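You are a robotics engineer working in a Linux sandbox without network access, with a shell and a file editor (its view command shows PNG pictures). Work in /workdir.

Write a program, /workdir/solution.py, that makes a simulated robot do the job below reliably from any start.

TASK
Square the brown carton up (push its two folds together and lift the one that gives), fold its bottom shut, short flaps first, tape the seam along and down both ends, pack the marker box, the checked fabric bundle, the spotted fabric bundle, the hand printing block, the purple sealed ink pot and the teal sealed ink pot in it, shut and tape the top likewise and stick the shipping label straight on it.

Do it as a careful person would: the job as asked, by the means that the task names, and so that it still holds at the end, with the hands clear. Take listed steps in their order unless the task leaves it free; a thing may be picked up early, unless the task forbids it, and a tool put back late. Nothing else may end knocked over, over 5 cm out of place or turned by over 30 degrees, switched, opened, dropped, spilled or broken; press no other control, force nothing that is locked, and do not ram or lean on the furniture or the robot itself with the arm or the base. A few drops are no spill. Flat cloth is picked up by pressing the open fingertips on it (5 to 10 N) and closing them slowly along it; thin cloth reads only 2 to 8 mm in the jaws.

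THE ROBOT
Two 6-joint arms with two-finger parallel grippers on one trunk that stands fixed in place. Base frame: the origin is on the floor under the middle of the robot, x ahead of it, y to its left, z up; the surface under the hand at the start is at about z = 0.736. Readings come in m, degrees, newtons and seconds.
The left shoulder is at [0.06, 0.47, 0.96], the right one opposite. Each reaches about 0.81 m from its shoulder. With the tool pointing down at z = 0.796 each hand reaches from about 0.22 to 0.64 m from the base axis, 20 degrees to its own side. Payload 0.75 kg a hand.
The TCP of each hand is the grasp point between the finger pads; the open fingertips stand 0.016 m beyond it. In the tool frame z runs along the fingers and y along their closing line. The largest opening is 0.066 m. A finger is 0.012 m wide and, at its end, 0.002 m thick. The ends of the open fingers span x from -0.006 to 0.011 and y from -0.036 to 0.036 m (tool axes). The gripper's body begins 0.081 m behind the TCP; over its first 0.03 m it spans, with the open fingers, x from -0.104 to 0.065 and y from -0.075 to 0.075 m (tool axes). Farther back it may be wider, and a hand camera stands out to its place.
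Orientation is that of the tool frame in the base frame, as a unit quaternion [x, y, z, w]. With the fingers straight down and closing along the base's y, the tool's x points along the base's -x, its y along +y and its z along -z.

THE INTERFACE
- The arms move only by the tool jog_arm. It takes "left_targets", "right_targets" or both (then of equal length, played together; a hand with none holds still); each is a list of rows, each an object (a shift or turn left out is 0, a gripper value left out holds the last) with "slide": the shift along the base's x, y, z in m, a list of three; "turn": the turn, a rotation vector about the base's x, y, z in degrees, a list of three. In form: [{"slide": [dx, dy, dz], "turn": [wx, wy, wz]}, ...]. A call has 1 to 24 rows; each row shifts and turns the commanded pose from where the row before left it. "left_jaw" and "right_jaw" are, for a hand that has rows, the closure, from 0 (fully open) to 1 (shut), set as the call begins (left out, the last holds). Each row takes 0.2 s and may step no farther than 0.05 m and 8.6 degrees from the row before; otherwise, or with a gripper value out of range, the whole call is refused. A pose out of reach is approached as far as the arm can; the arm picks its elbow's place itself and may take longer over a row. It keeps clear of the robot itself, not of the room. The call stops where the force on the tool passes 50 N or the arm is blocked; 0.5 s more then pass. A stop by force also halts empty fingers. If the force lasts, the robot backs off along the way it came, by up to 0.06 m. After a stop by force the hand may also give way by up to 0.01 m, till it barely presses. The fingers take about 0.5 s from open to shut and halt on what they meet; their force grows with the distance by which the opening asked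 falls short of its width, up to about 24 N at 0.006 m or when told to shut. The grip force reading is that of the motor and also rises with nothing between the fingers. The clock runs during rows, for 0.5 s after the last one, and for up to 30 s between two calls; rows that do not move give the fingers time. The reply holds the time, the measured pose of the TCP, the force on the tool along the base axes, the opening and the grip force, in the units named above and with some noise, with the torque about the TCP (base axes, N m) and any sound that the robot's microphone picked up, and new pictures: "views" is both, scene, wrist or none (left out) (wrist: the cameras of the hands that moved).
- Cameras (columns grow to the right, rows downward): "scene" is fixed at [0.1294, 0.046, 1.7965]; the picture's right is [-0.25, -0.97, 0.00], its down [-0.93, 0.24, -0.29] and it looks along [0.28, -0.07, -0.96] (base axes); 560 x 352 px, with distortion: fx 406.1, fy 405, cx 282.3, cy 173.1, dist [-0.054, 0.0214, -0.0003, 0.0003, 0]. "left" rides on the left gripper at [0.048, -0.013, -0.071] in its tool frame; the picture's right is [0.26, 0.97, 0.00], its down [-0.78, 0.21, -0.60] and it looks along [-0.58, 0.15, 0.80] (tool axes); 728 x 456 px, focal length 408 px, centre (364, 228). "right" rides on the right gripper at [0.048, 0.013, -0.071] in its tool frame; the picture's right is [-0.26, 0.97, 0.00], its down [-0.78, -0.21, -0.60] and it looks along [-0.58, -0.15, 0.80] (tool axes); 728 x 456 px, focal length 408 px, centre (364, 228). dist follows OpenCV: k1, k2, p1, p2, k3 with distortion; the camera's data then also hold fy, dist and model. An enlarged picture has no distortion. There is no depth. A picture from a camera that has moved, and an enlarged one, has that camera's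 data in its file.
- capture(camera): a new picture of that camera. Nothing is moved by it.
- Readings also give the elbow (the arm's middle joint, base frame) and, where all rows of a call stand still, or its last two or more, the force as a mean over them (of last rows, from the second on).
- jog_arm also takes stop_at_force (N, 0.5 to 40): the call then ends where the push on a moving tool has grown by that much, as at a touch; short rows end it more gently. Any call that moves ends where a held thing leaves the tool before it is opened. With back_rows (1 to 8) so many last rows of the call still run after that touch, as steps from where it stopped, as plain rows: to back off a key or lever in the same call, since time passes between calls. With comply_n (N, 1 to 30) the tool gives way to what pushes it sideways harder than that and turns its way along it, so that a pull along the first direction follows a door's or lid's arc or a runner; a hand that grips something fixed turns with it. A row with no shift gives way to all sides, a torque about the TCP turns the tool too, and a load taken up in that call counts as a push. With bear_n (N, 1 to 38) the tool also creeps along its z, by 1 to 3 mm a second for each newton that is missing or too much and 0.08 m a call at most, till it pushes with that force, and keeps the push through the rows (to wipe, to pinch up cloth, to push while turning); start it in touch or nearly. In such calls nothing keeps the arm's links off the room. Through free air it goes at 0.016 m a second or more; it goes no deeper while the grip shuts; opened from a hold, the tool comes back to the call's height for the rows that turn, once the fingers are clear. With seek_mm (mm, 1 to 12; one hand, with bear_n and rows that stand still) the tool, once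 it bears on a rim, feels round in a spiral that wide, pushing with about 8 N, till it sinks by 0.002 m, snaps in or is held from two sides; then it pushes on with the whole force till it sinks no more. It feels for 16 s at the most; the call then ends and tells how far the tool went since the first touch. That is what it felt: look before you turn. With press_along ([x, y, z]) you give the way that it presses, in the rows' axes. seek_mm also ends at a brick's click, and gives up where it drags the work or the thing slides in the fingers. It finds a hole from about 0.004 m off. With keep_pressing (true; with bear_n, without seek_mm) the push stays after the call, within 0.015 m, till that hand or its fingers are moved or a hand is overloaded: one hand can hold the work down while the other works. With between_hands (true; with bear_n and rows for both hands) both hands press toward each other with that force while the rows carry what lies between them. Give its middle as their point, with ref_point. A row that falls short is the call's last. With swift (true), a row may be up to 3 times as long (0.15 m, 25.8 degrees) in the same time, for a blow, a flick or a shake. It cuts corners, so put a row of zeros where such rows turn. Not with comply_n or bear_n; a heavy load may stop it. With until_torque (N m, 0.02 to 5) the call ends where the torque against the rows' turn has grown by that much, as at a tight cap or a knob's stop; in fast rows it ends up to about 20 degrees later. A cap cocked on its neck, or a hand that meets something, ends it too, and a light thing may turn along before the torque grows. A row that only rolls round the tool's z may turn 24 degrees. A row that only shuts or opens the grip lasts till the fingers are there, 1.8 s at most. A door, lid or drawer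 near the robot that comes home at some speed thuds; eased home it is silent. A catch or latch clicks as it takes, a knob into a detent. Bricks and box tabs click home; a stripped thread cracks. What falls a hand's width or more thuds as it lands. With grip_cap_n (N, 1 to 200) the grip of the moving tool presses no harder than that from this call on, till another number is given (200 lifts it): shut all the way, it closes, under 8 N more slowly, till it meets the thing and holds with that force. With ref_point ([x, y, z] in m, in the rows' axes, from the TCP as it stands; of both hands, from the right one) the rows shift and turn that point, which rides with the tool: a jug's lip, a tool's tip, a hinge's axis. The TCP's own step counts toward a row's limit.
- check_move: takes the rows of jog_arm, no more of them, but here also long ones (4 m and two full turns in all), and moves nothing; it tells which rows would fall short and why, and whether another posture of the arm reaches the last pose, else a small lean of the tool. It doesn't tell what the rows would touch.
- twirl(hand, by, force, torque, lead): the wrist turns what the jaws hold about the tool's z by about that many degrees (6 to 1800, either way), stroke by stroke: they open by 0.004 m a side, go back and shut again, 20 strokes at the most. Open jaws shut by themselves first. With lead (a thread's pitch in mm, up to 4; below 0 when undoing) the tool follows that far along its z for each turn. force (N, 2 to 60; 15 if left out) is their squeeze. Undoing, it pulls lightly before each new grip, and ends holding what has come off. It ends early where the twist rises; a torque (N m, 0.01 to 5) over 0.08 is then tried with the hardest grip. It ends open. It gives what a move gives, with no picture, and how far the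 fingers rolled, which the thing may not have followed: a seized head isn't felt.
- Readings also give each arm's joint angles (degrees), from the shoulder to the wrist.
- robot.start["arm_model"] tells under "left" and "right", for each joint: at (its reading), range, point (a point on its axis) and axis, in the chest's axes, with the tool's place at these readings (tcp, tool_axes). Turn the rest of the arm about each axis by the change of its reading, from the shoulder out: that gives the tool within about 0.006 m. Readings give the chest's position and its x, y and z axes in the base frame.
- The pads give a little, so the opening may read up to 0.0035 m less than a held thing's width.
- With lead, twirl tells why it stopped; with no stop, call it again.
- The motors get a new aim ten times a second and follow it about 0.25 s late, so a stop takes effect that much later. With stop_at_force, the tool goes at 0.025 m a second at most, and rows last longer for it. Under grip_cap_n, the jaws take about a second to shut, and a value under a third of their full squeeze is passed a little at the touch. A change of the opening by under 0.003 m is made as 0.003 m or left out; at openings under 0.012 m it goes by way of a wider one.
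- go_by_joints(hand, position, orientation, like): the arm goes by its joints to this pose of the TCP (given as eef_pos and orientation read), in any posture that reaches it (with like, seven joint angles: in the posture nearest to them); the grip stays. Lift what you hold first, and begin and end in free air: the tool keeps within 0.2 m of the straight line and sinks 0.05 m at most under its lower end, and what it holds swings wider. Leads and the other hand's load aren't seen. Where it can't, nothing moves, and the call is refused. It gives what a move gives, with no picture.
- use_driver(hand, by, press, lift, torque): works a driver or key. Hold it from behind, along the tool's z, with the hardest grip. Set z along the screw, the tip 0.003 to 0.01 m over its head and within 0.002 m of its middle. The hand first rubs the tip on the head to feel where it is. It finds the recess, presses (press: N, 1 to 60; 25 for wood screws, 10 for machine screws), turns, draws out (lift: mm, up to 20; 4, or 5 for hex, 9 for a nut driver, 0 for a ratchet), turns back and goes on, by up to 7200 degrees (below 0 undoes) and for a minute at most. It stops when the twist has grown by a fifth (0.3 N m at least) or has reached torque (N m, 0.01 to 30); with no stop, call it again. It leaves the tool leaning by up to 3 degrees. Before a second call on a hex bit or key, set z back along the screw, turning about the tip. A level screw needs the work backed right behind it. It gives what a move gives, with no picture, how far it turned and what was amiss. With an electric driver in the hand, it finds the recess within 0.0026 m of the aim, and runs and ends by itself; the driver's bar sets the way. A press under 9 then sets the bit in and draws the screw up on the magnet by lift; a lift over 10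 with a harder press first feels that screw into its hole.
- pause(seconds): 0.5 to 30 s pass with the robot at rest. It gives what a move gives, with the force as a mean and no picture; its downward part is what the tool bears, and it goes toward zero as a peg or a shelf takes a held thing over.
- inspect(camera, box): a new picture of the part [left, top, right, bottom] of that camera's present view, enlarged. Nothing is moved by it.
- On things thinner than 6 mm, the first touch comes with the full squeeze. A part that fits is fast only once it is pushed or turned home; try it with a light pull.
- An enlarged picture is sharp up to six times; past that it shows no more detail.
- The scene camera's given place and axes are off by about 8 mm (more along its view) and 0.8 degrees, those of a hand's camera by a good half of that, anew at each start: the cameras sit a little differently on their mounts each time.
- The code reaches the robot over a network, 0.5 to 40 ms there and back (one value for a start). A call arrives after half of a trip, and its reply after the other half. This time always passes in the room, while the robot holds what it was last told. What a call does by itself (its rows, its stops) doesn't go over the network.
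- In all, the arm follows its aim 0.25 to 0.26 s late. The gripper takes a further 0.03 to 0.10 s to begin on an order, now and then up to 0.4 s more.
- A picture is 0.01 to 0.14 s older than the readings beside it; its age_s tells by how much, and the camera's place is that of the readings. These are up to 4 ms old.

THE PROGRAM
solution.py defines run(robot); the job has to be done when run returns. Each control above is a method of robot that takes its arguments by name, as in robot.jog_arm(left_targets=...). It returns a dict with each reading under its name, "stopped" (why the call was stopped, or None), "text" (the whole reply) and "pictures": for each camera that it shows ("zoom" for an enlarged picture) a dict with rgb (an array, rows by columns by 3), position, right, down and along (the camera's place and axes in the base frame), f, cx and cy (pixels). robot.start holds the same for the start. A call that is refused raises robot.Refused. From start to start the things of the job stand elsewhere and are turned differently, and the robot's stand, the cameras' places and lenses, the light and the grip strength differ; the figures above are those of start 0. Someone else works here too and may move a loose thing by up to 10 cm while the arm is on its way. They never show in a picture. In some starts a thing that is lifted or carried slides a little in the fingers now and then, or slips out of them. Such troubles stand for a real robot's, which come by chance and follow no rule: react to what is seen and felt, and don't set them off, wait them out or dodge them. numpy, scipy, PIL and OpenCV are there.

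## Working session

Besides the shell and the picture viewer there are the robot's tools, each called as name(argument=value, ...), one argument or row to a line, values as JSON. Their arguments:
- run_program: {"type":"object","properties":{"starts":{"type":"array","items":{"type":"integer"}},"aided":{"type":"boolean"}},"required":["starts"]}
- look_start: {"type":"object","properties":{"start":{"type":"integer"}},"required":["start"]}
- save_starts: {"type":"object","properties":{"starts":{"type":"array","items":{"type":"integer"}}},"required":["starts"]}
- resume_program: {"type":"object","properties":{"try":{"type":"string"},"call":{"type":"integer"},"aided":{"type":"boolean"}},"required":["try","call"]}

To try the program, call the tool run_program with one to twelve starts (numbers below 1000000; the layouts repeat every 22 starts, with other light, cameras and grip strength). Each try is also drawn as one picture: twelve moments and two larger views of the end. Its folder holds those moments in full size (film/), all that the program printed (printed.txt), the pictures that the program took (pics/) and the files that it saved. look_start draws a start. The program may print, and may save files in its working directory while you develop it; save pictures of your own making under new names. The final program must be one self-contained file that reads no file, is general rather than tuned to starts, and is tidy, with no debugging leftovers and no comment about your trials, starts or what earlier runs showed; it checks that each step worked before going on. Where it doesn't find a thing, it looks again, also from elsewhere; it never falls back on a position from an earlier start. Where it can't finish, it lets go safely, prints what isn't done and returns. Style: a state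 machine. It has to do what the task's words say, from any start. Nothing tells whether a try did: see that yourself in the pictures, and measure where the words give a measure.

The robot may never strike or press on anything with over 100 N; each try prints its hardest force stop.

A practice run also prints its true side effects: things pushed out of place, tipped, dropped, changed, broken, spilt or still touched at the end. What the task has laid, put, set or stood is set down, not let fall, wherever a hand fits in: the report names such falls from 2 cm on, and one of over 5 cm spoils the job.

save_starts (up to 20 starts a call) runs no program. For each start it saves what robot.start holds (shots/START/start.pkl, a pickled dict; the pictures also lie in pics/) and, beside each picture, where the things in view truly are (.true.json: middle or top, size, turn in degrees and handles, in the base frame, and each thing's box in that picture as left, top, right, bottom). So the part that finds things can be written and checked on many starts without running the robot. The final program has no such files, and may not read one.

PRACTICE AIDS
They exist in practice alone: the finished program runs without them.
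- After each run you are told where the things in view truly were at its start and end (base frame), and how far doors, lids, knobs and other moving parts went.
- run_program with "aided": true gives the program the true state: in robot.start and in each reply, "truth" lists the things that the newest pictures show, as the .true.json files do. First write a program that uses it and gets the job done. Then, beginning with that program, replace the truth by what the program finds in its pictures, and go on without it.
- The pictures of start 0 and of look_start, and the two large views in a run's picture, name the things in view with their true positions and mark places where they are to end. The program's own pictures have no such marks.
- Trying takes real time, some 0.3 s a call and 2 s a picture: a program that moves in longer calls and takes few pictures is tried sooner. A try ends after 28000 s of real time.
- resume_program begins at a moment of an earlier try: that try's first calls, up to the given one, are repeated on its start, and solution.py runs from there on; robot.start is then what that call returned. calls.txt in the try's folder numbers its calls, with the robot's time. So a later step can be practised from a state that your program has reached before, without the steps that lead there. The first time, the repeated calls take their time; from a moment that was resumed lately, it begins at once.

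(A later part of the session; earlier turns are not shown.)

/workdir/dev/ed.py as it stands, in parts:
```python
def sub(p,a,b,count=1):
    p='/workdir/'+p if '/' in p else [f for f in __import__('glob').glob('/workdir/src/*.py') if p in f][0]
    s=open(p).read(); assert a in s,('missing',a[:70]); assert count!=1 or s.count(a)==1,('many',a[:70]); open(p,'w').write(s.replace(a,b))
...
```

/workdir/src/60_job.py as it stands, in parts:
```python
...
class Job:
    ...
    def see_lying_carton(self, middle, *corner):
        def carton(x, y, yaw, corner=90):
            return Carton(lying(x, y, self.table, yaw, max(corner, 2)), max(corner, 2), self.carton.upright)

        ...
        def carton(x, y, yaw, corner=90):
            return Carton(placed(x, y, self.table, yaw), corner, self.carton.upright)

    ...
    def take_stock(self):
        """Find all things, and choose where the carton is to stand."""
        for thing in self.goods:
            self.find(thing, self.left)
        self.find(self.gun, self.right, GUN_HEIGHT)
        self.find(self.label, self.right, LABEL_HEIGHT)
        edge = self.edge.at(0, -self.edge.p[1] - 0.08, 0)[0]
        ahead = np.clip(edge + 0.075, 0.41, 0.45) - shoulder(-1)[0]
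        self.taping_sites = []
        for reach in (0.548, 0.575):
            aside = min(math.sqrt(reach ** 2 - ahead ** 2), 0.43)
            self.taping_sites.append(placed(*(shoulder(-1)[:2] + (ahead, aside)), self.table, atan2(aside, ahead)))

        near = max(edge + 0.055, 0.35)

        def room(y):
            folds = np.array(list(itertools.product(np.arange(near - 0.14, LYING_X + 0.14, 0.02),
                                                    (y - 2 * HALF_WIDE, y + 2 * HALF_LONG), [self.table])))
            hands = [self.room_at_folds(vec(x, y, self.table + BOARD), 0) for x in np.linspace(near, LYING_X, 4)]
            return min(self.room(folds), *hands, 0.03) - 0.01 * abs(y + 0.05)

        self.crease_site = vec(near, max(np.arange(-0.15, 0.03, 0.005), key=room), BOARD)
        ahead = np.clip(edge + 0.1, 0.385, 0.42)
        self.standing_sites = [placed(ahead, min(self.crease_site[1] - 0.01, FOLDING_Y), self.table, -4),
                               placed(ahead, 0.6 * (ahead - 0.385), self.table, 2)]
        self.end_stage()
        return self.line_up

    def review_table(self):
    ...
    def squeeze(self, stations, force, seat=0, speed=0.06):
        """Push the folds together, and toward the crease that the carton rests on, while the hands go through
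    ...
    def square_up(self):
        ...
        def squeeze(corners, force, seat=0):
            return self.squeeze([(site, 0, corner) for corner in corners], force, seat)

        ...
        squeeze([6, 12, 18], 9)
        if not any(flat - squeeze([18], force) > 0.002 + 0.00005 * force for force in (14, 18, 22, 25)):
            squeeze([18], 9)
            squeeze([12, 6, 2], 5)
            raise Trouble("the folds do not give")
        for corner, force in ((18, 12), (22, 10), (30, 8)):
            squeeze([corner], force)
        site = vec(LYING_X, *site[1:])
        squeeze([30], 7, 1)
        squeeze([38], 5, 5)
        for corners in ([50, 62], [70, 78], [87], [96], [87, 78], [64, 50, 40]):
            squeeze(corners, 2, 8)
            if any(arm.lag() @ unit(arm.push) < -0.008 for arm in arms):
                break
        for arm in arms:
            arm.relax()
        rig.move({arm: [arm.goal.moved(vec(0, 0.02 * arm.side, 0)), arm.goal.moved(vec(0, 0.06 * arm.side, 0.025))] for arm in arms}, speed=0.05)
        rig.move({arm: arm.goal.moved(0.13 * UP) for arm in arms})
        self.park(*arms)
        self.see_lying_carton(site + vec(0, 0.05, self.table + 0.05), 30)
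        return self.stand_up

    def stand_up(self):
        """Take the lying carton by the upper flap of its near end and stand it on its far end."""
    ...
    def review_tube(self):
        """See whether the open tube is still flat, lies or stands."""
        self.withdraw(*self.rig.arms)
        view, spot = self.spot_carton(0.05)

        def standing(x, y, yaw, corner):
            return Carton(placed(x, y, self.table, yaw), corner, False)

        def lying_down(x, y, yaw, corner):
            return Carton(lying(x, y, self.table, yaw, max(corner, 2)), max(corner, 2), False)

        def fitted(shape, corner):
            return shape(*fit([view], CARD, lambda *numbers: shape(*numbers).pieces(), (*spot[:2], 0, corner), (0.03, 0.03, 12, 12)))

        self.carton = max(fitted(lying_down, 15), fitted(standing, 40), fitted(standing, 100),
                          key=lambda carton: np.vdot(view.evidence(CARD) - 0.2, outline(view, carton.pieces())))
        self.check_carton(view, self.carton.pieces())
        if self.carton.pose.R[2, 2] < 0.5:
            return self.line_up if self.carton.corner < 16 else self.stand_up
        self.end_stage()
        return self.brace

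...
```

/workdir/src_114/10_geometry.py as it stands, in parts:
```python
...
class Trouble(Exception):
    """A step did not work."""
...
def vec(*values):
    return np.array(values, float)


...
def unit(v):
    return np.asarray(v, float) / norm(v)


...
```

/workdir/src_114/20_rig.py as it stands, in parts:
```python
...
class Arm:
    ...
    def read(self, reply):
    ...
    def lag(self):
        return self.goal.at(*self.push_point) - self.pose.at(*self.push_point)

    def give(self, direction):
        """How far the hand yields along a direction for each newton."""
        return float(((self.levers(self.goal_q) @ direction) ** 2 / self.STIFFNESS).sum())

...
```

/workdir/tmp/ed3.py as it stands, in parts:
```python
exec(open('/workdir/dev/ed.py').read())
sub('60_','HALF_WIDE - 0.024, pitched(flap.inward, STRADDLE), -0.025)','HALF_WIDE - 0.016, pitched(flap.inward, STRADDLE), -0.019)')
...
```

```bash
cd /workdir && cat src/45_things.py src/50_carton.py
```

```text
class Good(Thing):
    """A thing to pack. `hold` tells where the fingers take it (along it, how high, how wide it is there) and how the
    hand leans; `slot` is its pose in the carton, and `turns` are the headings from which it looks the same."""

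    def __init__(self, name, colour, pieces, patch, period, hold, slot):
        super().__init__(name, (colour,), pieces, patch, period)
        self.along, self.height, self.width, self.lean = hold
        self.slot, self.gape = placed(*slot), min(self.width + 0.02, WIDE)

    def grip(self, roll=0.0):
        """The hand's pose in the good's frame."""
        return tip_at(vec(self.along, 0, self.height + 0.02 * abs(sin(roll))), rot(X, roll) @ pitched(X, self.lean))

    @property
    def square_grips(self):
        return [self.grip(roll) for roll in (0, 4, -4, 8, -8)]

    @property
    def far_grips(self):
        """Grips that reach farther, as they lean more and may sit askew."""
        along = -0.025 if self.period == 180 else self.along
        return [tip_at(vec(along, 0, self.height + 0.02 * abs(sin(roll))), rot(heading(skew), roll) @ pitched(heading(skew), 34))
                for skew in ((0, 10, -10, 18, -18) if self.period > 15 else (0,)) for roll in (0, 5, -5, 10, -10, 14, -14)]

    def stowed(self):
        """The hand's pose in the carton. It only just fits between the long flaps, so it rolls to reach aside."""
        upright = self.slot.then(self.grip())
        rolled = [upright.swung(upright.at(*TIP), Y, roll) for roll in np.arange(-25, 25, 0.5)]
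        hand = min(rolled, key=lambda pose: abs(pose.at(*RAIL)[0]))
        foot = np.vstack(self.pieces) * vec(1, 1, 0)
        return hand.moved((self.slot.p[2] - hand.then(self.grip().inverse()).points(foot)[:, 2].min()) * UP)


def goods():
    box = [brick((-0.055, -0.0225, 0), (0.055, 0.0225, 0.02))]
    bundle = [brick((-0.049, -0.02, 0.005), (0.049, 0.02, 0.028))]
    block = [brick((-0.024, -0.024, 0.003), (0.024, 0.024, 0.02)), drum(0, 0, 0.011, 0.02, 0.043)]
    pot = [drum(0, 0, 0.022, 0.03, 0.041)]
    return [
        Good("marker box", "blue", box, 0.07, 180, (-0.022, 0.005, 0.045, 25), (0.033, -0.056, 0.007, -90)),
        Good("checked fabric bundle", "pink", bundle, 0.08, 180, (0.024, 0.007, 0.042, 2), (0.036, 0.061, 0.006, -90)),
        Good("spotted fabric bundle", "green", bundle, 0.08, 180, (0.025, 0.007, 0.042, 2), (-0.036, 0.063, 0.006, -90)),
        Good("hand printing block", "card", block, 0.05, 90, (0.004, 0.024, 0.024, 34), (-0.034, -0.074, 0.007, -96)),
        Good("purple ink pot", "purple", pot, 0.045, 15, (0.004, 0.023, 0.044, 26), (-0.036, -0.018, 0.006, -96)),
        Good("teal ink pot", "teal", pot, 0.045, 15, (0.003, 0.023, 0.044, 22), (0.032, -0.044, 0.027, -90))]


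def tape_gun():
    handle = np.vstack([brick((x, 0.023, -0.012), (-0.165, 0.045, 0.012)) for x in (-0.294, -0.26, -0.23)])
    return Thing("tape gun", ("red", "tape"), [GUN_TAPE[0], handle], 0.11, 360, (-0.1045, 0.059))


def shipping_label():
    return Thing("shipping label", ("white",), [brick((-0.057, -0.038, 0), (0.057, 0.038, 0))], 0.09, 180)


# The gun's frame has its origin in the roller, x from the handle toward the roller and z along the roller's axle.
ROLLER, GUN_HEIGHT, HANDLE, LABEL_HEIGHT = 0.012, 0.029, 0.022, 0.075
GUN_GRIP = tip_at(vec(-0.169, 0.034, -0.024), pitched(X, 43))
GUN_TAPE = [drum(-0.1045, 0.059, 0.054, -0.024, 0.024),
            np.vstack([drum(0, 0, ROLLER, -0.024, 0.024), drum(-0.06, 0.07, 0.001, -0.024, 0.024)])]


def gun_held(droop=1.5, along=0.0, across=0.0):
    """The gun's pose in the tool frame, once it has turned and slid between the fingers."""
    return GUN_GRIP.inverse().then(placed(along, 0, across, 0).swung(vec(-0.224, 0, 0.012), Y, droop))


def label_grip(slant):
    """The hand's pose in the label's frame; it comes from the right, at this angle to the label's length."""
    return tip_at(vec(-0.051, -0.02, 0), frame(heading(slant) * sin(78) - UP * cos(78), -UP))


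def hanging_label():
    """The three thirds of the label as they hang from the fingers, in the frame that it was taken in."""
    edges = np.cumsum([vec(-0.057, 0, 0)] + [0.038 * vec(cos(droop), 0, -sin(droop)) for droop in (4, 18, 24)], axis=0)
    held = placed(0, 0, 0, 0).swung(vec(-0.051, -0.02, 0), X, -22)
    return [held.points([edge + y * Y for edge in pair for y in (-0.038, 0.038)]) for pair in zip(edges, edges[1:])]


def gun_taping(y, z, lean, skew=0.0):
    """The gun's pose in the frame of the carton's lid, with its roller on the seam's plane."""
    forward, aside = -UP * cos(lean) - Y * sin(lean), -Y * cos(lean) + UP * sin(lean)
    return Pose(vec(0, y, z), rot(UP, skew) @ np.column_stack([forward, aside, np.cross(forward, aside)]))


# -------------------------------------------------------------- the carton
# Its frame has the origin in the middle of the end that it stands on, x toward the back wall, y along the seam
# toward the left wall and z up the walls. `corner` is the angle between its walls: 2 when flat, 90 when square.

HALF_LONG, HALF_WIDE, WALL, FLAP, BOARD = 0.12, 0.085, 0.101, 0.0855, 0.0035
TUBE = WALL + 2 * FLAP
STRADDLE, LEVERED = 55, 46
CARD = ("card", "tape")
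LEFT, RIGHT, BACK, FRONT = range(4)
OPEN_FLAPS, SHUT_FLAPS = (0,) * 4, (90,) * 4


def lying(x, y, table, yaw, corner):
    """The frame of a carton that lies on its front wall, its middle over (x, y) and its bottom toward the robot."""
    away = heading(yaw)
    return Pose(vec(x, y, table + BOARD + HALF_WIDE * sin(corner)) + away * TUBE / 2,
                np.column_stack([UP, np.cross(UP, away), -away]))


class Flap:
    """One of the four upper flaps; its fold is 0 when it stands in line with its wall and 90 when it is shut."""

    def __init__(self, index, hinge, inward, up, half_length):
        self.index, self.hinge, self.inward, self.up, self.half_length = index, hinge, inward, up, half_length
        self.axis = np.cross(up, inward)

    def outward(self, fold):
        return self.up * sin(fold) - self.inward * cos(fold)

    def point(self, fold, radius, along):
        """A point of its outer face."""
        return (self.hinge + self.axis * along + radius * (self.up * cos(fold) + self.inward * sin(fold))
                + BOARD * self.outward(fold))

    def sheet(self, fold, length):
        outer = [self.point(fold, radius, along) for radius in (0, length) for along in (-self.half_length, self.half_length)]
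        return np.vstack([outer, outer - BOARD * self.outward(fold)])

    def torque(self, fold):
        """About what it takes to crease it (N m)."""
        return np.interp(fold, [0, 5, 22, 55, 75, 90], [0, 1.8, 3.2, 3.9, 3.9, 3.2]) * self.half_length


class Carton(namedtuple("Carton", "pose corner upright")):
    """The carton as it was last seen; it is upright once it stands on its shut bottom."""

    @property
    def rim(self):
        return WALL + (BOARD if self.upright else FLAP)

    @property
    def lid(self):
        """The frame in the middle of the shut flaps' upper face."""
        return self.pose.moved((self.rim + 0.0015) * UP)

    @property
    def middle(self):
        return self.pose.at(0, 0, (self.rim + FLAP) / 2)

    @property
    def square(self):
        return abs(self.corner - 90) < 11

    def contains(self, point):
        return (np.abs(self.pose.local(point)[:2]) < (HALF_WIDE, HALF_LONG)).all()

    def sheared(self, corner):
        """The carton as it would stand at another corner angle while its back wall is held."""
        shift = HALF_WIDE * (heading(self.corner - 90) - heading(corner - 90))
        return Carton(self.pose.moved(self.pose.R @ shift), corner, self.upright)

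    @property
    def flaps(self):
        across = heading(self.corner - 90)
        ends = [(sign * HALF_LONG * Y - BOARD * UP, -sign * heading(self.corner), HALF_WIDE) for sign in (1, -1)]
        sides = [(sign * HALF_WIDE * across, -sign * X, HALF_LONG) for sign in (1, -1)]
        return [Flap(index, self.pose.at(*(hinge + self.rim * UP)), self.pose.R @ inward, self.pose.R[:, 2], half_length)
                for index, (hinge, inward, half_length) in enumerate(ends + sides)]

    def pinch(self, side):
        """The right hand's pose on the upright back (1) or front (-1) flap."""
        return self.lid.then(tip_at(vec(side * (HALF_WIDE + BOARD / 2), -0.04, FLAP - 0.035), pitched(Y, 36)))

    @property
    def front_pinch(self):
        """The left hand's pose on the front flap, with its camera upward."""
        flap = self.flaps[FRONT]
        return tip_at(flap.point(0, FLAP - 0.023, 0.025), self.pose.R @ frame(vec(0, -sin(48), -cos(48)), -X))

    def back_pinch(self, bend):
        """The right hand's pose on the back flap with its camera upward, and with that flap bent in."""
        hand = tip_at(vec(HALF_WIDE + BOARD / 2, -0.04, self.rim + FLAP - 0.04), frame(vec(0, sin(30), -cos(30)), X))
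        return self.pose.then(hand.swung(vec(HALF_WIDE, 0, self.rim), Y, -bend))

    def at_corners(self, side, pose, gap=0.0):
        """A hand's pose with its open jaws astride the back left or the front right edge, were the carton at a pose."""
        skew = 18 + 0.45 * pose.yaw
        way = -side * heading(90 - skew)
        between = side * (vec(HALF_WIDE + BOARD, HALF_LONG + BOARD, 0) - WIDE / 2 * heading(skew)) + 0.67 * self.rim * UP
        return pose.then(tip_at(between - 0.003 * way + side * gap * heading(60), pitched(way, 55)))

    def pieces(self, folds=OPEN_FLAPS):
        pieces = [flap.sheet(fold, FLAP) for flap, fold in zip(self.flaps, folds)]
        walls = [flap.sheet(0, -self.pose.local(flap.hinge)[2]) for flap in self.flaps]
        return pieces + ([np.vstack(walls)] if self.upright else walls)


def flat_carton(x, y, yaw, table):
    return [np.vstack(Carton(lying(x, y, table, yaw, 2), 2, False).pieces())]


def straddle(crease, yaw, corner, gap=0.0):
    """Tool poses (left, right) in which the open jaws straddle the two folds of a carton that rests on a crease."""
    left = heading(yaw + 90)
    front = atan2(HALF_WIDE * sin(corner), HALF_LONG + HALF_WIDE * cos(corner)) * np.interp(corner, [2, 20], [0, 1])
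    front += np.interp(corner, [70, 120], [0, 8])
    end = corner - front
    spread = np.interp(corner, [2, 45, 90], [12, 14, 25])
    poses = []
    for side, length, lower, upper in ((1, 2 * HALF_LONG, front, end), (-1, 2 * HALF_WIDE, end, front)):
        out, tilt = side * left, upper + spread
        fold = crease + length * (out * cos(lower) + UP * sin(lower))
        tip = fold + out * gap - UP * np.interp(corner, [18, 30], [0.0015 if side > 0 else 0.003, 0])
        axes = frame(-out * sin(tilt) - UP * cos(tilt), left * cos(tilt) - side * UP * sin(tilt))
        poses.append(tip_at(tip, axes, side * WIDE / 2))
    return poses


def standing_track(q, carton, end):
    """The right arm's joint track that turns the pinched carton to another frame, just clear of the table."""
    start, square = carton.sheared(90).pose, Carton(placed(0, 0, 0, 0), 90, carton.upright)
    corners = np.vstack(square.sheared(min(carton.corner + 16, 90)).pieces())
    middle, final, track = corners.mean(0), posture(-1, end.moved(0.012 * UP).then(square.back_pinch(-7))), []
    for done in np.linspace(0, 1, 37)[1:]:
        even = q + (final - q) * done
        held = square.back_pinch(np.interp(done, [0, 0.3, 1], [-18, -4, -7])).inverse()
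        wanted = start.at(*middle) * (1 - done) + end.at(*middle) * done
        wanted[2] = end.p[2] + np.interp(done, [0, 0.2, 0.5, 1], [0, 0, 0.018, 0.012])

        def miss(arm_joints):
            tube = tool_pose(-1, np.r_[arm_joints, even[3:]]).then(held)
            return np.r_[tube.at(*middle)[:2], tube.points(corners)[:, 2].min()] - wanted

        track.append(np.r_[optimize.least_squares(miss, even[:3]).x, even[3:]])
    return track


def touching(point, outward, axes, aside=0.0):
    """The tool pose in which the edge of a fingertip rests on a face at a point."""
    return tip_at(point + outward * (np.abs(outward @ axes) @ vec(0.006, 0.0012, 0)), axes, aside)


def seam_contrast(view, lid):
    """How much the lid's middle differs from the card on either side, at places all along the seam."""
    def shade(y, low, high):
        points = [(side * x, y + along, 0) for side in (1, -1) for x in np.linspace(low, high, 6) for along in (-0.003, 0, 0.003)]
        return np.median(view.shades_at(lid.points(points)), axis=0)

    return np.array([norm(shade(y, 0.004, 0.014) - shade(y, 0.045, 0.07)) for y in np.arange(-0.11, 0.111, 0.02)])


def at_ends(side, pivot, gap=0.0):
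    """A hand's pose with its shut fingers on an end wall; their ends only grip when they meet it nearly square."""
    outward = side * Y
    return pivot.then(touching((HALF_LONG + BOARD + gap) * outward, outward, pitched(-outward, 83)))


class Stroke(namedtuple("Stroke", "arm flap radius along axes aside", defaults=[0.0])):
    """How a fingertip folds a flap: where it touches the flap, and how the hand is held."""

    def point(self, fold):
        return self.flap.point(fold, self.radius, self.along)

    def pose(self, fold, gap=0.0):
        outward = self.flap.outward(fold)
        return touching(self.point(fold) + gap * outward, outward, self.axes, self.aside)

    def force(self, fold):
        return self.flap.torque(fold) / self.radius
```

```bash
cd /workdir && cat dev/jobhooks.py dev/mk.sh tmp/b.py; python3 tmp/b.py 114_15 | head -60
```

```text
import pickle, glob, traceback
np.set_printoptions(precision=4,suppress=True,linewidth=200)
LOG=[]; RESUME=None; STOP=None; SNAPS=(); BASE=[0]
import builtins
def print(*a,**k):
    with open('dev.txt','a') as f: builtins.print(*a,file=f,**k)
def N(): return BASE[0]+len(LOG)
_call=Rig.call
def _logged(self,control,**kw):
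    try: r=_call(self,control,**kw)
    except Trouble:
        LOG.append(dict(n=N()+1,name=control,kw=kw,r={},pics={})); raise
    LOG.append(dict(n=N()+1,name=control,kw=kw,goal={a.name:a.goal_q for a in self.arms},q={a.name:a.q for a in self.arms},push={a.name:a.push for a in self.arms},
        r={k:v for k,v in r.items() if k!='pictures'},pics={k:{a:b for a,b in v.items() if a!='rgb'} for k,v in (r.get('pictures') or {}).items()}))
    if r.get('stopped'): print(N(),'STOPPED',r['stopped'][:100])
    for line in r.get('text','').split('\n'):
        if ('heard' in line and 'rip' not in line and 'snap' not in line) or 'short' in line: print(N(),'NOTE',line[:170])
    return r
Rig.call=_logged
VIEWS={}
_view=Rig.view_of
def _viewed(self,picture,arm=None):
    v=_view(self,picture,arm)
    if picture is not self.scene_picture and v.tint is not None:
        VIEWS[N()]=dict(pic={k:x for k,x in picture.items() if k!='rgb'},png=cv2.imencode('.png',v.rgb)[1],pose=tuple(v.pose),tint=v.tint,cam=arm.name if arm else 'zoom')
    return v
Rig.view_of=_viewed
LASTFIT=[None]; _fit=fit
def fit(*a,**k): LASTFIT[0]=_fit(*a,**k); return LASTFIT[0]
_sc=seam_contrast
def seam_contrast(*a):
    c=_sc(*a); print(f'      contrast {c.min():.2f} {np.median(c):.2f}'); return c
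def truths():
    for e in LOG[::-1]:
        if e['r'].get('truth'): return e['r']['truth']
    return []
def truth(name):
    for e in LOG[::-1]:
        for t in e['r'].get('truth') or []:
            if t['name']==name: return t
def wall():
    w=[x['now'] if 'back' not in x['name'] else 180-x['now'] for x in truths() if x['name'].endswith('wall')]; return w[0] if w else None
def flapstate(): return ' '.join(f"{x['name'].split()[2][0]}{x['name'].split()[3][0]}{x['now']:.0f}" for x in truths() if 'flap' in x['name'] and abs(x['now'])>2.5 and abs(x['now']-90)>0.7)
def cstat(job,tag=''):
    t=truth('brown carton'); c=job.carton
    if not t: return
    mine=min((c.pose.at(*(s*(HALF_WIDE*heading(c.corner-90)+X*BOARD/2)+UP*(c.rim-WALL/2))) for s in (1,-1)),key=lambda p:norm(p-t['centre']))
    print(f"   {N()} {tag} seen {c.pose.p[:2].round(3)} {bearing(c.pose.R[:,1])-90:.0f} th {c.corner:.0f}/{wall() and round(wall())} err {np.round((mine-t['centre'])*1000)} {wrap(bearing(c.pose.R[:,1])-t['yaw'],180):.1f} t{t['tilt']} {flapstate()}")
def show(job,tag,*arms):
    for a in arms or job.rig.arms:
        print(f'   {N()} {tag} {a.name[0]}',a.q.round(),'e',np.round((a.pose.p-a.goal.p)*1000,1),'F',np.round(job.rig.reply[a.name+'_ft_force']),'op',round(a.opening*1000,1))
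def snap(job,name,centre=None,radius=0.24):
    v=job.rig.overlook(np.asarray(job.carton.middle if centre is None else centre,float),radius); cv2.imwrite(f's{N():03d}_{name}.png',v.rgb[:,:,::-1]); return v
def wsnap(job,name,arm):
    v=job.rig.look(arm); cv2.imwrite(f's{N():03d}_{name}.png',v.rgb[:,:,::-1]); return v
def lab(job,tag,arm=None):
    if arm: wsnap(job,'lw_'+tag,arm)
    B=job.label_place if job.right.goal.p[1]>-0.25 or tag=='done' else job.label.pose
    snap(job,'l_'+tag,B.p,0.12); t=truth('shipping label')
    print('  ',N(),tag,np.round(B.local(t['centre'])*1000),round(wrap(t['yaw']+90-B.yaw,180)),t['tilt'],np.round((np.array(t['foot_top_z'])-B.p[2])*1000),'op',job.right.opening,'e',np.round((job.right.pose.p-job.right.goal.p)@B.R*1000))
def drawn(v,pieces,col=(0,255,255)):
    im=v.rgb.copy(); cv2.drawContours(im,cv2.findContours(outline(v,pieces),1,2)[0],-1,col,1); return im
class _P(pickle.Pickler):
    def persistent_id(s,o):
        if o is ROBOT: return 'ROBOT'
        if isinstance(o,type) and globals().get(o.__name__) is o and o is not Counter: return o.__name__
class _U(pickle.Unpickler):
    def persistent_load(s,n): return globals()[n]
class DevJob(Job):
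    def step(self,state):
        name=state.__name__; self.count=getattr(self,'count',Counter()); key=f'{name}{self.count[name] or ""}'
        with open(f'state_{key}.pkl','wb') as f: _P(f).dump((N(),name,self.__dict__))
        self.count[name]+=1
        print(f'== {N()} {key} t={self.rig.reply["clock"]:.0f} k={self.crease_strength:.2f}')
        if STOP and key in STOP.split(): return None
        after=super().step(state)
        if SNAPS=='all' or name in SNAPS or after is None:
            if self.carton: snap(self,key); print('      ',flapstate())
        return after
    def see_carton(self,*a,**k):
        try: return super().see_carton(*a,**k)
        finally: cstat(self)
    def see_lying_carton(self,*a,**k):
        try: return super().see_lying_carton(*a,**k)
        finally: cstat(self)
    def see_flat_carton(self,*a,**k):
        try: return super().see_flat_carton(*a,**k)
        finally: cstat(self)
    def check_carton(self,view,pieces):
        region=outline(view,pieces); print(f'      card {share(view,CARD,region):.2f} table {share(view,("table",),region):.3f}',end=''); super().check_carton(view,pieces)
    def see_gun_in_hand(self):
        super().see_gun_in_hand(); t=truth('red tape gun')
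        if t: print('   gun err',np.round((self.right.pose.then(self.gun_in_hand).local(t['centre'])-(-0.1415,0.0505,-0.002))*1000),t['tilt'])
    def confirm(self,thing,v,*a):
        p=thing.refine([v],thing.pose)
        ts=[t for t in truths() if t['name'][-7:]==thing.name[-7:]]; t=min(ts,key=lambda t:norm(t['centre']-p.p),default=None); off=vec(-0.1415,0.0505,0)*(thing is self.gun)
        if t: print('   ',thing.name[:6],'scene',((thing.pose.local(t['centre'])-off)*1000).round()[:2],round(wrap(thing.pose.yaw-t['yaw'],90)),'hand',((p.local(t['centre'])-off)*1000).round()[:2],round(wrap(p.yaw-t['yaw'],90)),f'sh {share(v,thing.colours,outline(v,thing.at(p))):.2f}')
        super().confirm(thing,v,*a)
    def confirm_carton(self,*a):
        try: super().confirm_carton(*a)
        finally: print('    cc',(LASTFIT[0]*(1000,1000,1)).round(1))
    def see_label_in_hand(self):
        try: return super().see_label_in_hand()
        finally: print('    lh',(LASTFIT[0]*(1000,1000,1)).round(1))
    def check_label(self):
        try: return super().check_label()
        finally: lab(self,'done')
    def stow_good(self):
        after=super().stow_good(); self.rig.overlook(self.carton.middle,0.2)
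        print('    in:',*[f"{t['name'][:4]} {(self.carton.pose.local(t['centre'])*1000).round()} {t.get('tilt')}" for t in truths() if 'carton' not in t['name'] and np.abs(self.carton.pose.local(t['centre'])).max()<0.12],flapstate())
        return after
    def lay_tape(self,*a):
        n=N(); s=self.rig.sounds['snap']
        try: super().lay_tape(*a)
        finally: print(f'   {a[0]} rips {self.rips[a[0]]} snaps {self.rig.sounds["snap"]-s} calls {N()-n}',(self.carton.lid.local(self.right.pose.at(*self.gun_in_hand.p))*1000).round())
    def stands_at(self,site,*a):
        print(f'      site off {norm(level(self.carton.pose.p-site.p))*1000:.0f} {self.carton.pose.yaw-site.yaw:.0f}'); return super().stands_at(site,*a)
    def press_lid(self,arm):
        try: super().press_lid(arm)
        finally: print(f'      lid {arm.name[0]} lag',(arm.lag()*1000).round())
    def feel_table(self,poses):
        t=self.table; super().feel_table(poses); print(f"   table seen {t:.4f} felt {self.left.table:.4f} {self.right.table:.4f} edge {self.edge.p[0]:.3f} {self.edge.yaw:.0f}")
def run(robot):
    global ROBOT,RESUME
    ROBOT=robot
    try:
        if RESUME:
            if isinstance(RESUME,list):
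                def off(r):
                    d=_U(open(f'/workdir/runs/{r[0]}/state_{r[1]}.pkl','rb')).load()[2]['rig'].reply
                    return sum(norm(np.subtract(d[k],robot.start[k])) for k in ('left_eef_pos','right_eef_pos'))+0.0005*abs(d['clock']-robot.start['clock'])
                RESUME=min(RESUME,key=off); print(RESUME)
            job=DevJob.__new__(DevJob)
            BASE[0],name,d=_U(open(f'/workdir/runs/{RESUME[0]}/state_{RESUME[1]}.pkl','rb')).load(); d.setdefault('levered',name in ('carry_over','fold_front','fold_back')); d['gun'].pieces=tape_gun().pieces; job.__dict__.update(d)
            if 'patch' in globals(): patch(job)
            state=getattr(job,RESUME[2] if len(RESUME)>2 else name)
            while state: state=job.step(state)
        else: job=DevJob(robot); job.run()
        with open('state_end.pkl','wb') as f: _P(f).dump((N(),'end',job.__dict__))
        print('end',N())
    except Exception: print(traceback.format_exc()[-900:])
    finally: pickle.dump(LOG,open('log.pkl','wb')); pickle.dump(VIEWS,open('views.pkl','wb'))
#!/bin/bash
# mk.sh 'python config lines' [extra files]
cd /workdir/dev; c="$1"; shift; (cat ../src/*.py jobhooks.py "$@"; echo; echo "$c") > ../solution.py; python3 -m py_compile ../solution.py
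exec(open('/workdir/dev/cv.py').read())
import os; a=sys.argv
for run,st in [tuple(map(int,x.split('_'))) for x in a[1:]]:
    j=state(run,st,os.environ.get('K','square_up')); print('--',run,st,j.crease_site)
    for e in getlog(run,st):
        if not j.n<e['n']<=j.n+26 or 'q' not in e or e['name'] in('inspect','capture'): continue
        s=f"{e['n']}"; i=lambda v:' '.join(str(int(round(x))) for x in v); pts=[]
        for n,side in (('left',1),('right',-1)):
            P,G=tool_pose(side,e['q'][n]),tool_pose(side,e['goal'][n]); pp=TIP+side*WIDE/2*Y; pts.append(P.at(*pp))
            s+=f" |{n[0]} {i((P.at(*pp)-j.crease_site*vec(1,1,0)-getattr(j,n).table*UP)*1000)} e {i((P.at(*pp)-G.at(*pp))*1000)} p {i(e['push'][n][1:])}"
        if pts[0][2]-j.table<float(os.environ.get('Z',0.05)) or pts[0][2]-j.table>0.2: continue
        T=e['r'].get('truth') or []; wl=[x['now'] if 'back' not in x['name'] else 180-x['now'] for x in T if x['name'].endswith('wall')]; c=[x for x in T if x['name']=='brown carton']
        print(s,round(norm(pts[0]-pts[1])*1000),wl and round(wl[0]),c and (i((c[0]['centre']-j.crease_site*vec(1,1,0)-j.table*UP)*1000),c[0]['yaw'],c[0]['tilt']),e['r'].get('heard') or '')
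-- 114 15 [ 0.35   -0.11    0.0035]
85 |l 0 235 54 e 0 0 -1 p -8 0 |r 4 -161 57 e 4 1 2 p 8 0 396 32 ('4 118 26', -89.0, 12) 
86 |l 121 232 54 e -4 -3 -1 p -8 0 |r 124 -158 57 e -1 4 2 p 8 0 390 35 ('124 115 26', -90.0, 12) 
87 |l 121 228 64 e -4 -3 -4 p -10 -1 |r 125 -150 70 e 0 7 2 p 10 -2 378 43 ('124 112 31', -90.0, 15) 
88 |l 115 208 100 e -10 -9 -5 p -9 -3 |r 121 -126 104 e -4 10 -1 p 8 -5 334 67 ('119 99 49', -89.0, 24) 
89 |l 126 278 130 e 1 1 -1 p 0 0 |r 126 -195 130 e 1 1 -1 p 0 0 473 14 ('119 103 1', -90.0, 0) thud
```

```bash
cd /workdir && cat dev/x_skew.py tmp/d.py; python3 tmp/b.py 114_3 | head -40; ls; ls tries | tail -5
```

```text
def sweep(self):
    rig,right=self.rig,self.right
    self.see_gun_in_hand()
    wall = -HALF_LONG - BOARD - ROLLER
    self.move_gun((wall - 0.016, 0, -5,-10))
    for z,DIR in ((-0.040,1),(-0.011,-1)):
        sk=-10*DIR; out=''
        self.move_gun((wall - 0.016, z, -5,sk)); rig.settle(right,within=0.002,gain=0.7)
        for k in range(14):
            b=rig.sounds['rip']
            self.move_gun((wall,z,-5,sk),push=5*Y,speed=0.03)
            G=right.pose.then(self.gun_in_hand); ax=wrap(bearing(G.R[:,2])-self.carton.pose.yaw,180)
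            r=rig.sounds['rip']>b
            out+=f" {ax:.1f}{'R' if r else ''}"+(f"@{(self.carton.lid.local(G.p)*1000).round()}" if r or k%6==0 else '')
            sk+=DIR*1.5
        self.move_gun((wall - 0.016, z, -5,sk))
        builtins.print(out)
DevJob.sweep=sweep
exec(open('/workdir/dev/cv.py').read())
import glob,os
for f in sorted(glob.glob('/workdir/runs/%s_start*/state_tape_near_end*.pkl'%sys.argv[1])):
    run,st=map(int,f.split('/')[-2].split('_start')); key=f.split('state_')[1][:-4]
    j=state(run,st,key); L=[e for e in getlog(run,st) if e['n']>j.n]; s=''; ys=[]; first=None; wl=None
    V=pickle.load(open(f'/workdir/runs/{run}_start{st}/views.pkl','rb')); ns=[n for n in V if j.n<n<j.n+9][:2]
    for e in L[:20]:
        if 'push' in e and (e['push']['right']@j.carton.pose.R)[1]>4:
            s+='r' if 'rip' in (e['r'].get('heard') or '') else '.'; first=first or e; last=e
    if not first: continue
    T=[t for e in getlog(run,st) if j.n-20<e['n']<=first['n'] for t in e['r'].get('truth') or []][::-1]
    c=[t for t in T if t['name']=='brown carton'][0]; wl=[x['now'] if 'back' not in x['name'] else 180-x['now'] for x in T if x['name'].endswith('wall')]
    G=tool_pose(-1,first['q']['right']).then(gun_held())
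    #getview(run,st,n) for n in ns]; P=tool_pose(-1,[e for e in L if e['n']==ns[0]][0]['q']['right'])
    #d,a,c,roll): return [P.then(gun_held(d,a,c).then(placed(0,0,0,0).swung(vec(0,0.034,0),X,roll))).points(p) for p in GUN_TAPE]
    #(views,('tape',),tape,(1.5,0,0,0),(3,0.004,0.002,3),stiffness=10,doubt=0.25)
    print(run,st,key[13:],s,'y',round(j.carton.lid.local(G.p)[1]*1000),round(j.carton.lid.local(tool_pose(-1,last['q']['right']).then(gun_held()).p)[1]*1000),'op',first['r']['right_opening'],last['r']['right_opening'],'axle',round(wrap(bearing(G.R[:,2])-j.carton.pose.yaw,180),1),'cyaw',round(wrap(c['yaw']+90-j.carton.pose.yaw,180),1),'wall',wl and wl[0]-90,'tilt',round(math.degrees(math.asin(G.R[2,2])),1),'lean',round(math.degrees(math.asin(-(G.R[:,0]@j.carton.pose.R)[1])),1))
-- 114 3 [ 0.35   -0.02    0.0035]
86 |l 0 233 56 e 0 -2 1 p -8 0 |r 0 -160 56 e 0 2 1 p 8 0 393 32 ('-1 117 28', -89.0, 13) 
87 |l 123 233 56 e -2 -1 1 p -8 0 |r 122 -159 56 e -3 3 1 p 8 0 393 31 ('120 119 27', -89.0, 13) 
88 |l 124 230 68 e -1 -1 0 p -10 -1 |r 122 -155 68 e -3 2 0 p 10 -2 385 39 ('121 118 34', -89.0, 16) 
89 |l 123 215 108 e -2 -2 3 p -9 -3 |r 123 -134 106 e -2 2 0 p 8 -5 349 64 ('121 110 53', -88.0, 26) 
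90 |l 123 203 128 e -2 0 -4 p -9 -4 |r 123 -118 125 e -2 1 0 p 8 -6 321 78 ('121 104 64', -88.0, 31) 
91 |l 122 192 145 e -3 0 -3 p -8 -5 |r 124 -107 134 e -1 2 0 p 7 -6 300 88 ('120 98 72', -88.0, 36) 
92 |l 122 182 158 e -3 2 -4 p -8 -5 |r 124 -99 140 e -1 0 -2 p 7 -7 281 96 ('121 93 78', -88.0, 40) 
93 |l 123 202 130 e -2 -1 -2 p -9 -4 |r 124 -117 126 e -1 2 1 p 8 -6 319 79 ('121 103 64', -88.0, 32) 
94 |l 125 228 73 e 0 -2 1 p -10 -2 |r 123 -153 74 e -2 3 2 p 9 -3 381 42 ('122 116 36', -89.0, 17) 
95 |l 125 290 96 e 0 0 0 p 0 0 |r 123 -216 97 e -2 -1 1 p 0 0 506 25 ('113 124 1', -88.0, 0) 
__pycache__
cal
dev
montage.py
pics
runs
shots
solution.py
src
src_081
src_097
src_103
src_106
src_110
src_114
src_old
start0
tmpls: cannot access 'tries': No such file or directory
```

```bash
cd /workdir && cut -c1-170 runs/114_start15/dev.txt | head -60; echo ------; cut -c1-170 runs/114_start5/dev.txt | head -60; grep -h -A1 "square_up t" runs/11[04]_start*/dev.txt | grep seen | cut -c1-110
```

```text
== 0 get_ready t=0 k=1.10
      card 0.97 table 0.008   42  seen [ 0.595 -0.094] -5 th 2/None err [-1. -1.  1.] 1.1 t0 
== 42 take_stock t=66 k=1.10
== 58 line_up t=66 k=1.10
      card 0.97 table 0.009   59  seen [ 0.595 -0.094] -5 th 2/None err [-1. -1.  1.] 1.1 t0 
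    cc [ 0.3  2.3 -0.3]
   table seen 0.7365 felt 0.7354 0.7357 edge 0.285 -6
== 72 square_up t=95 k=1.10
89 NOTE heard: thud
      card 0.97 table 0.010   92  seen [ 0.606 -0.091] 0 th 14/None err [ 0. -2.  0.] 0.2 t0 
== 92 stand_up t=119 k=1.10
    cc [-0.3  0.5  0.1]
107 STOPPED stopped in row 6 (right hand): the held thing left the tool; the commanded pose is now the measured 
stand_up: stopped in row 6 (right hand): the held thing left the tool; the commanded pose is now the measured one
== 107 review_tube t=144 k=1.10
      card 0.97 table 0.007== 115 line_up1 t=156 k=1.10
      card 0.98 table 0.004   116  seen [ 0.715 -0.043] 1 th 2/None err [  7.  -1. -17.] 0.1 t6 
    cc [-0.8 -0.5 -0.1]
   table seen 0.7356 felt 0.7353 0.7372 edge 0.285 -6
== 132 square_up1 t=182 k=1.10
      card 0.97 table 0.010   150  seen [ 0.617 -0.045] 5 th 13/None err [ 2. -1. -5.] 0.5 t4 
== 150 stand_up1 t=204 k=1.10
    cc [-0.  -0.3  0.1]
stand_up: the right hand does not hold the flap
== 158 review_tube1 t=216 k=1.10
163 NOTE heard: thud
      card 0.97 table 0.006== 168 line_up2 t=231 k=1.10
      card 0.97 table 0.007   169  seen [ 0.582 -0.103] 1 th 2/None err [ 1. -2. -3.] 0.6 t3 
    cc [0.1 1.9 0. ]
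   table seen 0.7363 felt 0.7355 0.7356 edge 0.285 -6
== 183 square_up2 t=252 k=1.10
      card 0.97 table 0.010   199  seen [ 0.63  -0.041] 2 th 13/None err [ 1.  1. -4.] 0.5 t3 
== 199 stand_up2 t=273 k=1.10
    cc [ 0.  -0.8  0.2]
stand_up: the right hand does not hold the flap
== 207 review_tube2 t=284 k=1.10
212 NOTE heard: thud
      card 0.97 table 0.007== 217 line_up3 t=299 k=1.10
      card 0.97 table 0.007   218  seen [ 0.598 -0.091] -2 th 2/None err [ 0. -1. -4.] 0.9 t3 
    cc [ 0.   0.6 -0.1]
   table seen 0.7355 felt 0.7356 0.7360 edge 0.285 -6
== 235 square_up3 t=323 k=1.10
      card 0.97 table 0.009   252  seen [ 0.637 -0.038] 3 th 12/None err [ 1. -0. -3.] 0.9 t3 
== 252 stand_up3 t=343 k=1.10
    cc [-0.3 -0.8 -0.1]
stand_up: the right hand does not hold the flap
== 260 review_tube3 t=355 k=1.10
266 NOTE heard: thud
      card 0.97 table 0.005== 270 line_up4 t=370 k=1.10
      card 0.97 table 0.004   271  seen [ 0.52  -0.169] -26 th 2/None err [-0. -0.  1.] 0.9 t1 
    cc [-0.8 -1.  -0. ]
   table seen 0.7358 felt 0.7370 0.7364 edge 0.285 -6
== 287 square_up4 t=393 k=1.10
301 NOTE heard: thud
      card 0.97 table 0.010   304  seen [ 0.601 -0.091] 1 th 14/None err [-0. -1.  1.] 1.1 t1 
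== 304 stand_up4 t=414 k=1.10
    cc [ 0.2 -0.3 -0. ]
stand_up: the right hand does not hold the flap
== 312 give_up t=427 k=1.10
       
------
== 0 get_ready t=0 k=1.10
      card 0.93 table 0.021   42  seen [ 0.588 -0.047] -1 th 2/None err [-2. -3.  3.] -0.3 t0 
== 42 take_stock t=66 k=1.10
== 58 line_up t=66 k=1.10
      card 0.94 table 0.013   59  seen [ 0.589 -0.045] -1 th 2/None err [-1. -2. -3.] -0.2 t0 
    cc [-0.1  1.   0. ]
   table seen 0.7302 felt 0.7306 0.7305 edge 0.274 -2
== 73 square_up t=97 k=1.10
square_up: the folds do not give
== 84 review_tube t=108 k=1.10
      card 0.88 table 0.016== 97 stand_up t=130 k=1.10
101 NOTE right hand out of reach, approached as far as the arm can: row 5 (row 5: the arm would meet the robot's body; short by 0.007 m and 0.0 degrees)
stand_up: a pose was out of reach
== 101 review_tube1 t=138 k=1.10
      card 0.87 table 0.005== 110 stand_up1 t=152 k=1.10
114 NOTE right hand out of reach, approached as far as the arm can: row 8 (row 8: the arm would meet the robot's body; short by 0.012 m and 0.0 degrees)
stand_up: a pose was out of reach
== 114 review_tube2 t=160 k=1.10
      card 0.87 table 0.013== 123 stand_up2 t=174 k=1.10
127 NOTE right hand out of reach, approached as far as the arm can: row 6 (row 6: the arm would meet the robot's body; short by 0.011 m and 0.0 degrees)
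stand_up: a pose was out of reach
== 127 review_tube3 t=182 k=1.10
      card 0.88 table 0.015== 136 stand_up3 t=196 k=1.10
140 NOTE right hand out of reach, approached as far as the arm can: row 5 (row 5: the arm would meet the robot's body; short by 0.007 m and 0.0 degrees)
stand_up: a pose was out of reach
== 140 give_up t=204 k=1.10
       
Not done: square the carton up; fold and tape its bottom; turn it over; pack the marker box; pack the checked fabric bundle; pack the spotted fabric bundle; pack the hand
end 149
      card 0.97 table 0.017   99  seen [ 0.605 -0.017] 1 th 26/None err [-3. -1.  0.] 0.0 t0 
      card 0.97 table 0.005   99  seen [ 0.6   -0.051] 1 th 31/None err [1. 1. 0.] 0.9 t0 
      card 0.97 table 0.011   94  seen [ 0.607 -0.062] 0 th 28/None err [-1. -1.  1.] 0.4 t0 
      card 0.97 table 0.014   99  seen [ 0.607 -0.086] -1 th 27/None err [ 0. -2. -2.] 0.5 t0 
      card 0.97 table 0.017   96  seen [ 0.6   -0.049] 1 th 25/None err [ 1.  1. -1.] 0.7 t0 
      card 0.95 table 0.015   98  seen [0.603 0.029] 1 th 24/None err [ 1. -1.  0.] 0.3 t0 
      card 0.97 table 0.018   99  seen [0.602 0.003] 0 th 25/None err [-3.  0. -2.] 0.2 t0 
      card 0.97 table 0.004   97  seen [0.6   0.044] 0 th 32/None err [-2. -0.  0.] 0.3 t0 
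      card 0.97 table 0.016   97  seen [ 0.609 -0.004] 1 th 24/None err [ 8. -7. -0.] -0.2 t0 
      card 0.97 table 0.019   94  seen [ 0.613 -0.021] -2 th 27/None err [-0.  0.  0.] 0.4 t0 
      card 0.97 table 0.017   95  seen [ 0.606 -0.049] 0 th 26/None err [ 0.  1. -1.] 0.3 t0 
      card 0.97 table 0.020   98  seen [0.609 0.003] 2 th 24/None err [ 1. -8. -1.] -0.4 t0 
      card 0.95 table 0.015   98  seen [0.603 0.028] 1 th 24/None err [ 2. -2.  1.] -0.6 t0 
      card 0.95 table 0.014   95  seen [ 0.603 -0.039] 0 th 27/None err [-4. -1. -1.] 0.5 t0 
```

```bash
cd /workdir && cat dev/ed.py && cat > tmp/e1.py <<'EOF'
exec(open('/workdir/dev/ed.py').read())
sub('60','''        squeeze([30], 7, 1)
        squeeze([38], 5, 5)
        for corners in ([50, 62], [70, 78], [87], [96], [87, 78], [64, 50, 40]):
            squeeze(corners, 2, 8)
            if any(arm.lag() @ unit(arm.push) < -0.008 for arm in arms):
                break
''','''        lack = 0.0
        for corners, force, seat in (([30], 7, 1), ([38], 5, 5), ([50], 3, 7), ([62], 2, 8), ([70, 78], 2, 8), ([87], 2, 8),
                                     ([96], 2, 8), ([87, 78], 2, 8), ([64, 50], 2, 8), ([40], 2, 8)):
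            wanting = sum(arm.lag() @ (-arm.side * Y) + 0.001 for arm in arms) / sum(arm.give(Y) for arm in arms)
            lack = np.clip(lack + 0.7 * wanting, -5, 3)
            squeeze(corners, force + lack, seat)
''')
sub('60','''        self.see_lying_carton(site + vec(0, 0.05, self.table + 0.05), 30)
''','''        self.see_lying_carton(site + vec(0, 0.05, self.table + 0.05), 30)
        if self.carton.corner < 18:
            raise Trouble("the carton has sprung flat again")
''')
sub('60','''            return self.line_up if self.carton.corner < 16 else self.stand_up
''','''            return self.line_up
''')
sub('60','''"""See whether the open tube is still flat, lies or stands."""''','''"""See whether the open tube lies or stands."""''')
EOF
python3 tmp/e1.py; dev/mk.sh "SNAPS=('square_up',); STOP='crease_walls'; RESUME=[('114_start15','square_up'),('114_start5','review_tube'),('114_start3','square_up'),('114_start7','stand_up','review_tube')]"; grep -n "== .*\(square_up\|stand_up\) " runs/114_start{3,7}/dev.txt
```

```text
def sub(p,a,b,count=1):
    p='/workdir/'+p if '/' in p else [f for f in __import__('glob').glob('/workdir/src/*.py') if p in f][0]
    s=open(p).read(); assert a in s,('missing',a[:70]); assert count!=1 or s.count(a)==1,('many',a[:70]); open(p,'w').write(s.replace(a,b))
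def span(p,a,b,new):
    p='/workdir/'+p if '/' in p else [f for f in __import__('glob').glob('/workdir/src/*.py') if p in f][0]
    s=open(p).read(); i=s.index(a); j=s.index(b,i) if b else len(s); open(p,'w').write(s[:i]+new+s[j:])
runs/114_start3/dev.txt:8:== 75 square_up t=97 k=1.10
runs/114_start3/dev.txt:10:== 98 stand_up t=126 k=1.10
runs/114_start7/dev.txt:8:== 72 square_up t=96 k=1.10
runs/114_start7/dev.txt:10:== 95 stand_up t=126 k=1.10
```

resume_program(
  try="114_start15",
  call=72,
  aided=true,
)

```text
start 15: the program ran to its end; ended at 153 s after 45 calls; force stops 0; side effects: kit carton back bottom is still touched; picture: runs/119_start15/film.png
truly, at the start (base frame, m): brown carton middle [0.468, 0.003, 0.737], turned -96.0 degrees; marker box middle [0.664, 0.209, 0.745], turned -100.0 degrees; brown carton inside top [0.423, 0.007, 0.823], turned -96.0 degrees; checked fabric bundle middle [0.417, 0.299, 0.751], turned -91.0 degrees; spotted fabric bundle middle [0.561, 0.285, 0.751], turned -91.0 degrees; hand printing block middle [0.561, 0.184, 0.756], turned -88.0 degrees; sealed ink pot middle [0.382, 0.202, 0.755], turned -76.0 degrees; sealed ink pot middle [0.472, 0.193, 0.755], turned -76.0 degrees; shipping label middle [0.41, -0.534, 0.81], turned -96.0 degrees; brown carton back bottom flap middle [0.358, -0.157, 0.747], turned to 0.0 degrees (shut 90.0, open 0.0); brown carton front bottom flap middle [0.374, 0.012, 0.737], turned to 0.0 degrees (shut 90.0, open 0.0); brown carton left bottom flap middle [0.382, 0.046, 0.744], turned to 0.0 degrees (shut 90.0, open 0.0); brown carton back wall middle [0.451, -0.166, 0.747], turned to 178.0 degrees (shut 90.0, open 0.0); brown carton left wall middle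 [0.471, 0.038, 0.744], turned to 2.0 degrees (shut 90.0, open 0.0); brown carton back top flap middle [0.545, -0.176, 0.747], turned to 0.0 degrees (shut 90.0, open 0.0); brown carton front top flap middle [0.561, -0.007, 0.737], turned to 0.0 degrees (shut 90.0, open 0.0)
truly, at the end (base frame, m): brown carton middle [0.367, 0.013, 0.873], turned -94.0 degrees; marker box middle [0.664, 0.209, 0.745], turned -100.0 degrees; brown carton inside top [0.454, 0.008, 0.917], turned -94.0 degrees; checked fabric bundle middle [0.417, 0.299, 0.751], turned -91.0 degrees; spotted fabric bundle middle [0.561, 0.285, 0.751], turned -91.0 degrees; hand printing block middle [0.561, 0.184, 0.756], turned -88.0 degrees; sealed ink pot middle [0.382, 0.202, 0.755], turned -76.0 degrees; sealed ink pot middle [0.472, 0.193, 0.755], turned -76.0 degrees; shipping label middle [0.41, -0.534, 0.81], turned -96.0 degrees; brown carton back bottom flap middle [0.471, -0.126, 0.967], turned to -1.1 degrees (shut 90.0, open 0.0); brown carton right bottom flap middle [0.409, -0.177, 0.965], turned to -1.5 degrees (shut 90.0, open 0.0); brown carton back wall middle [0.469, -0.126, 0.873], turned to 141.2 degrees (shut 90.0, open 0.0); brown carton right wall middle [0.409, -0.178, 0.875], turned to 38.8 degrees (shut 90.0, open 0.0); brown carton right top flap middle [0.408, -0.178, 0.785], turned to 1.0 degrees (shut 90.0, open 0.0); brown carton back top flap middle [0.467, -0.127, 0.779], turned to 0.2 degrees (shut 90.0, open 0.0); brown carton front bottom flap middle [0.368, 0.014, 0.967], turned to 0.0 degrees (shut 90.0, open 0.0)
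truly, parts that move: brown carton back bottom flap turns from 90 (shut) to 0 (open) degrees: 0 at the start, -8.3 to 0.5 on the way, -1.1 at the end; brown carton front bottom flap turns from 90 (shut) to 0 (open) degrees: 0 at the start, 0 to 0 on the way, 0 at the end; brown carton left bottom flap turns from 90 (shut) to 0 (open) degrees: 0 at the start, 0 to 0.2 on the way, 0.2 at the end; brown carton back wall turns from 90 (shut) to 0 (open) degrees: 178 at the start, 86.6 to 178 on the way, 141.2 at the end; brown carton left wall turns from 90 (shut) to 0 (open) degrees: 2 at the start, 2 to 93.4 on the way, 38.8 at the end; brown carton back top flap turns from 90 (shut) to 0 (open) degrees: 0 at the start, -0.6 to 0.2 on the way, 0.2 at the end; brown carton front top flap turns from 90 (shut) to 0 (open) degrees: 0 at the start, 0 to 0.2 on the way, 0.2 at the end; brown carton left top flap turns from 90 (shut) to 0 (open) degrees: 0 at the start, 0 to 0.2 on the way, 0.2 at the end
```

```bash
cd /workdir && cut -c1-170 runs/119_start15/dev.txt; python3 tmp/b.py 119_15
```

```text
('114_start15', 'square_up')
== 72 square_up t=95 k=1.10
      card 0.97 table 0.011   100  seen [ 0.607 -0.077] 1 th 27/None err [-1. -1.  0.] 1.0 t0 
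       
== 101 stand_up t=128 k=1.10
    cc [-0.2  0.6 -0. ]
      card 0.93 table 0.009   117  seen [ 0.42  -0.058] -4 th 39/39 err [ 2. -1. -1.] 0.0 t91 
== 117 crease_walls t=153 k=1.10
end 117
-- 119 15 [ 0.35   -0.11    0.0035]
86 |l 2 235 57 e 2 1 2 p -8 0 |r 3 -161 56 e 3 1 1 p 8 0 396 32 ('5 119 27', -90.0, 13) 
87 |l 121 233 55 e -4 -2 0 p -8 0 |r 125 -157 57 e 0 5 2 p 8 0 389 35 ('125 115 26', -90.0, 12) 
88 |l 123 229 65 e -2 -2 -3 p -10 -1 |r 125 -149 70 e 0 8 2 p 9 -2 378 43 ('126 113 31', -90.0, 15) 
89 |l 120 220 84 e -5 -5 -4 p -8 -2 |r 124 -139 88 e -1 9 1 p 8 -3 359 55 ('123 107 41', -90.0, 20) 
90 |l 116 209 99 e -9 -8 -6 p -7 -3 |r 120 -129 100 e -5 7 -5 p 6 -5 338 65 ('120 99 49', -90.0, 24) 
91 |l 117 199 124 e -8 -3 -8 p -4 -4 |r 121 -117 117 e -4 2 -7 p 3 -6 317 76 ('120 94 63', -90.0, 29) 
92 |l 118 190 139 e -7 -2 -9 p -4 -5 |r 123 -110 126 e -2 0 -8 p 2 -6 300 85 ('121 89 71', -90.0, 33) 
93 |l 119 180 150 e -6 0 -12 p -3 -5 |r 123 -101 133 e -2 -2 -9 p 2 -7 281 93 ('121 83 76', -90.0, 36) 
94 |l 115 198 123 e -10 -5 -9 p -5 -4 |r 121 -114 118 e -4 5 -7 p 4 -6 312 79 ('118 93 61', -90.0, 29) 
95 |l 119 221 83 e -6 -4 -4 p -4 -3 |r 124 -142 85 e -1 6 -3 p 4 -4 363 52 ('123 107 42', -90.0, 19) 
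96 |l 121 228 69 e -4 -2 -3 p -5 -2 |r 124 -152 71 e -1 4 -1 p 4 -3 381 40 ('124 112 36', -90.0, 14) 
97 |l 126 290 97 e 1 0 1 p 0 0 |r 126 -215 96 e 1 1 -1 p 0 0 504 26 ('121 108 1', -90.0, 0) 
```

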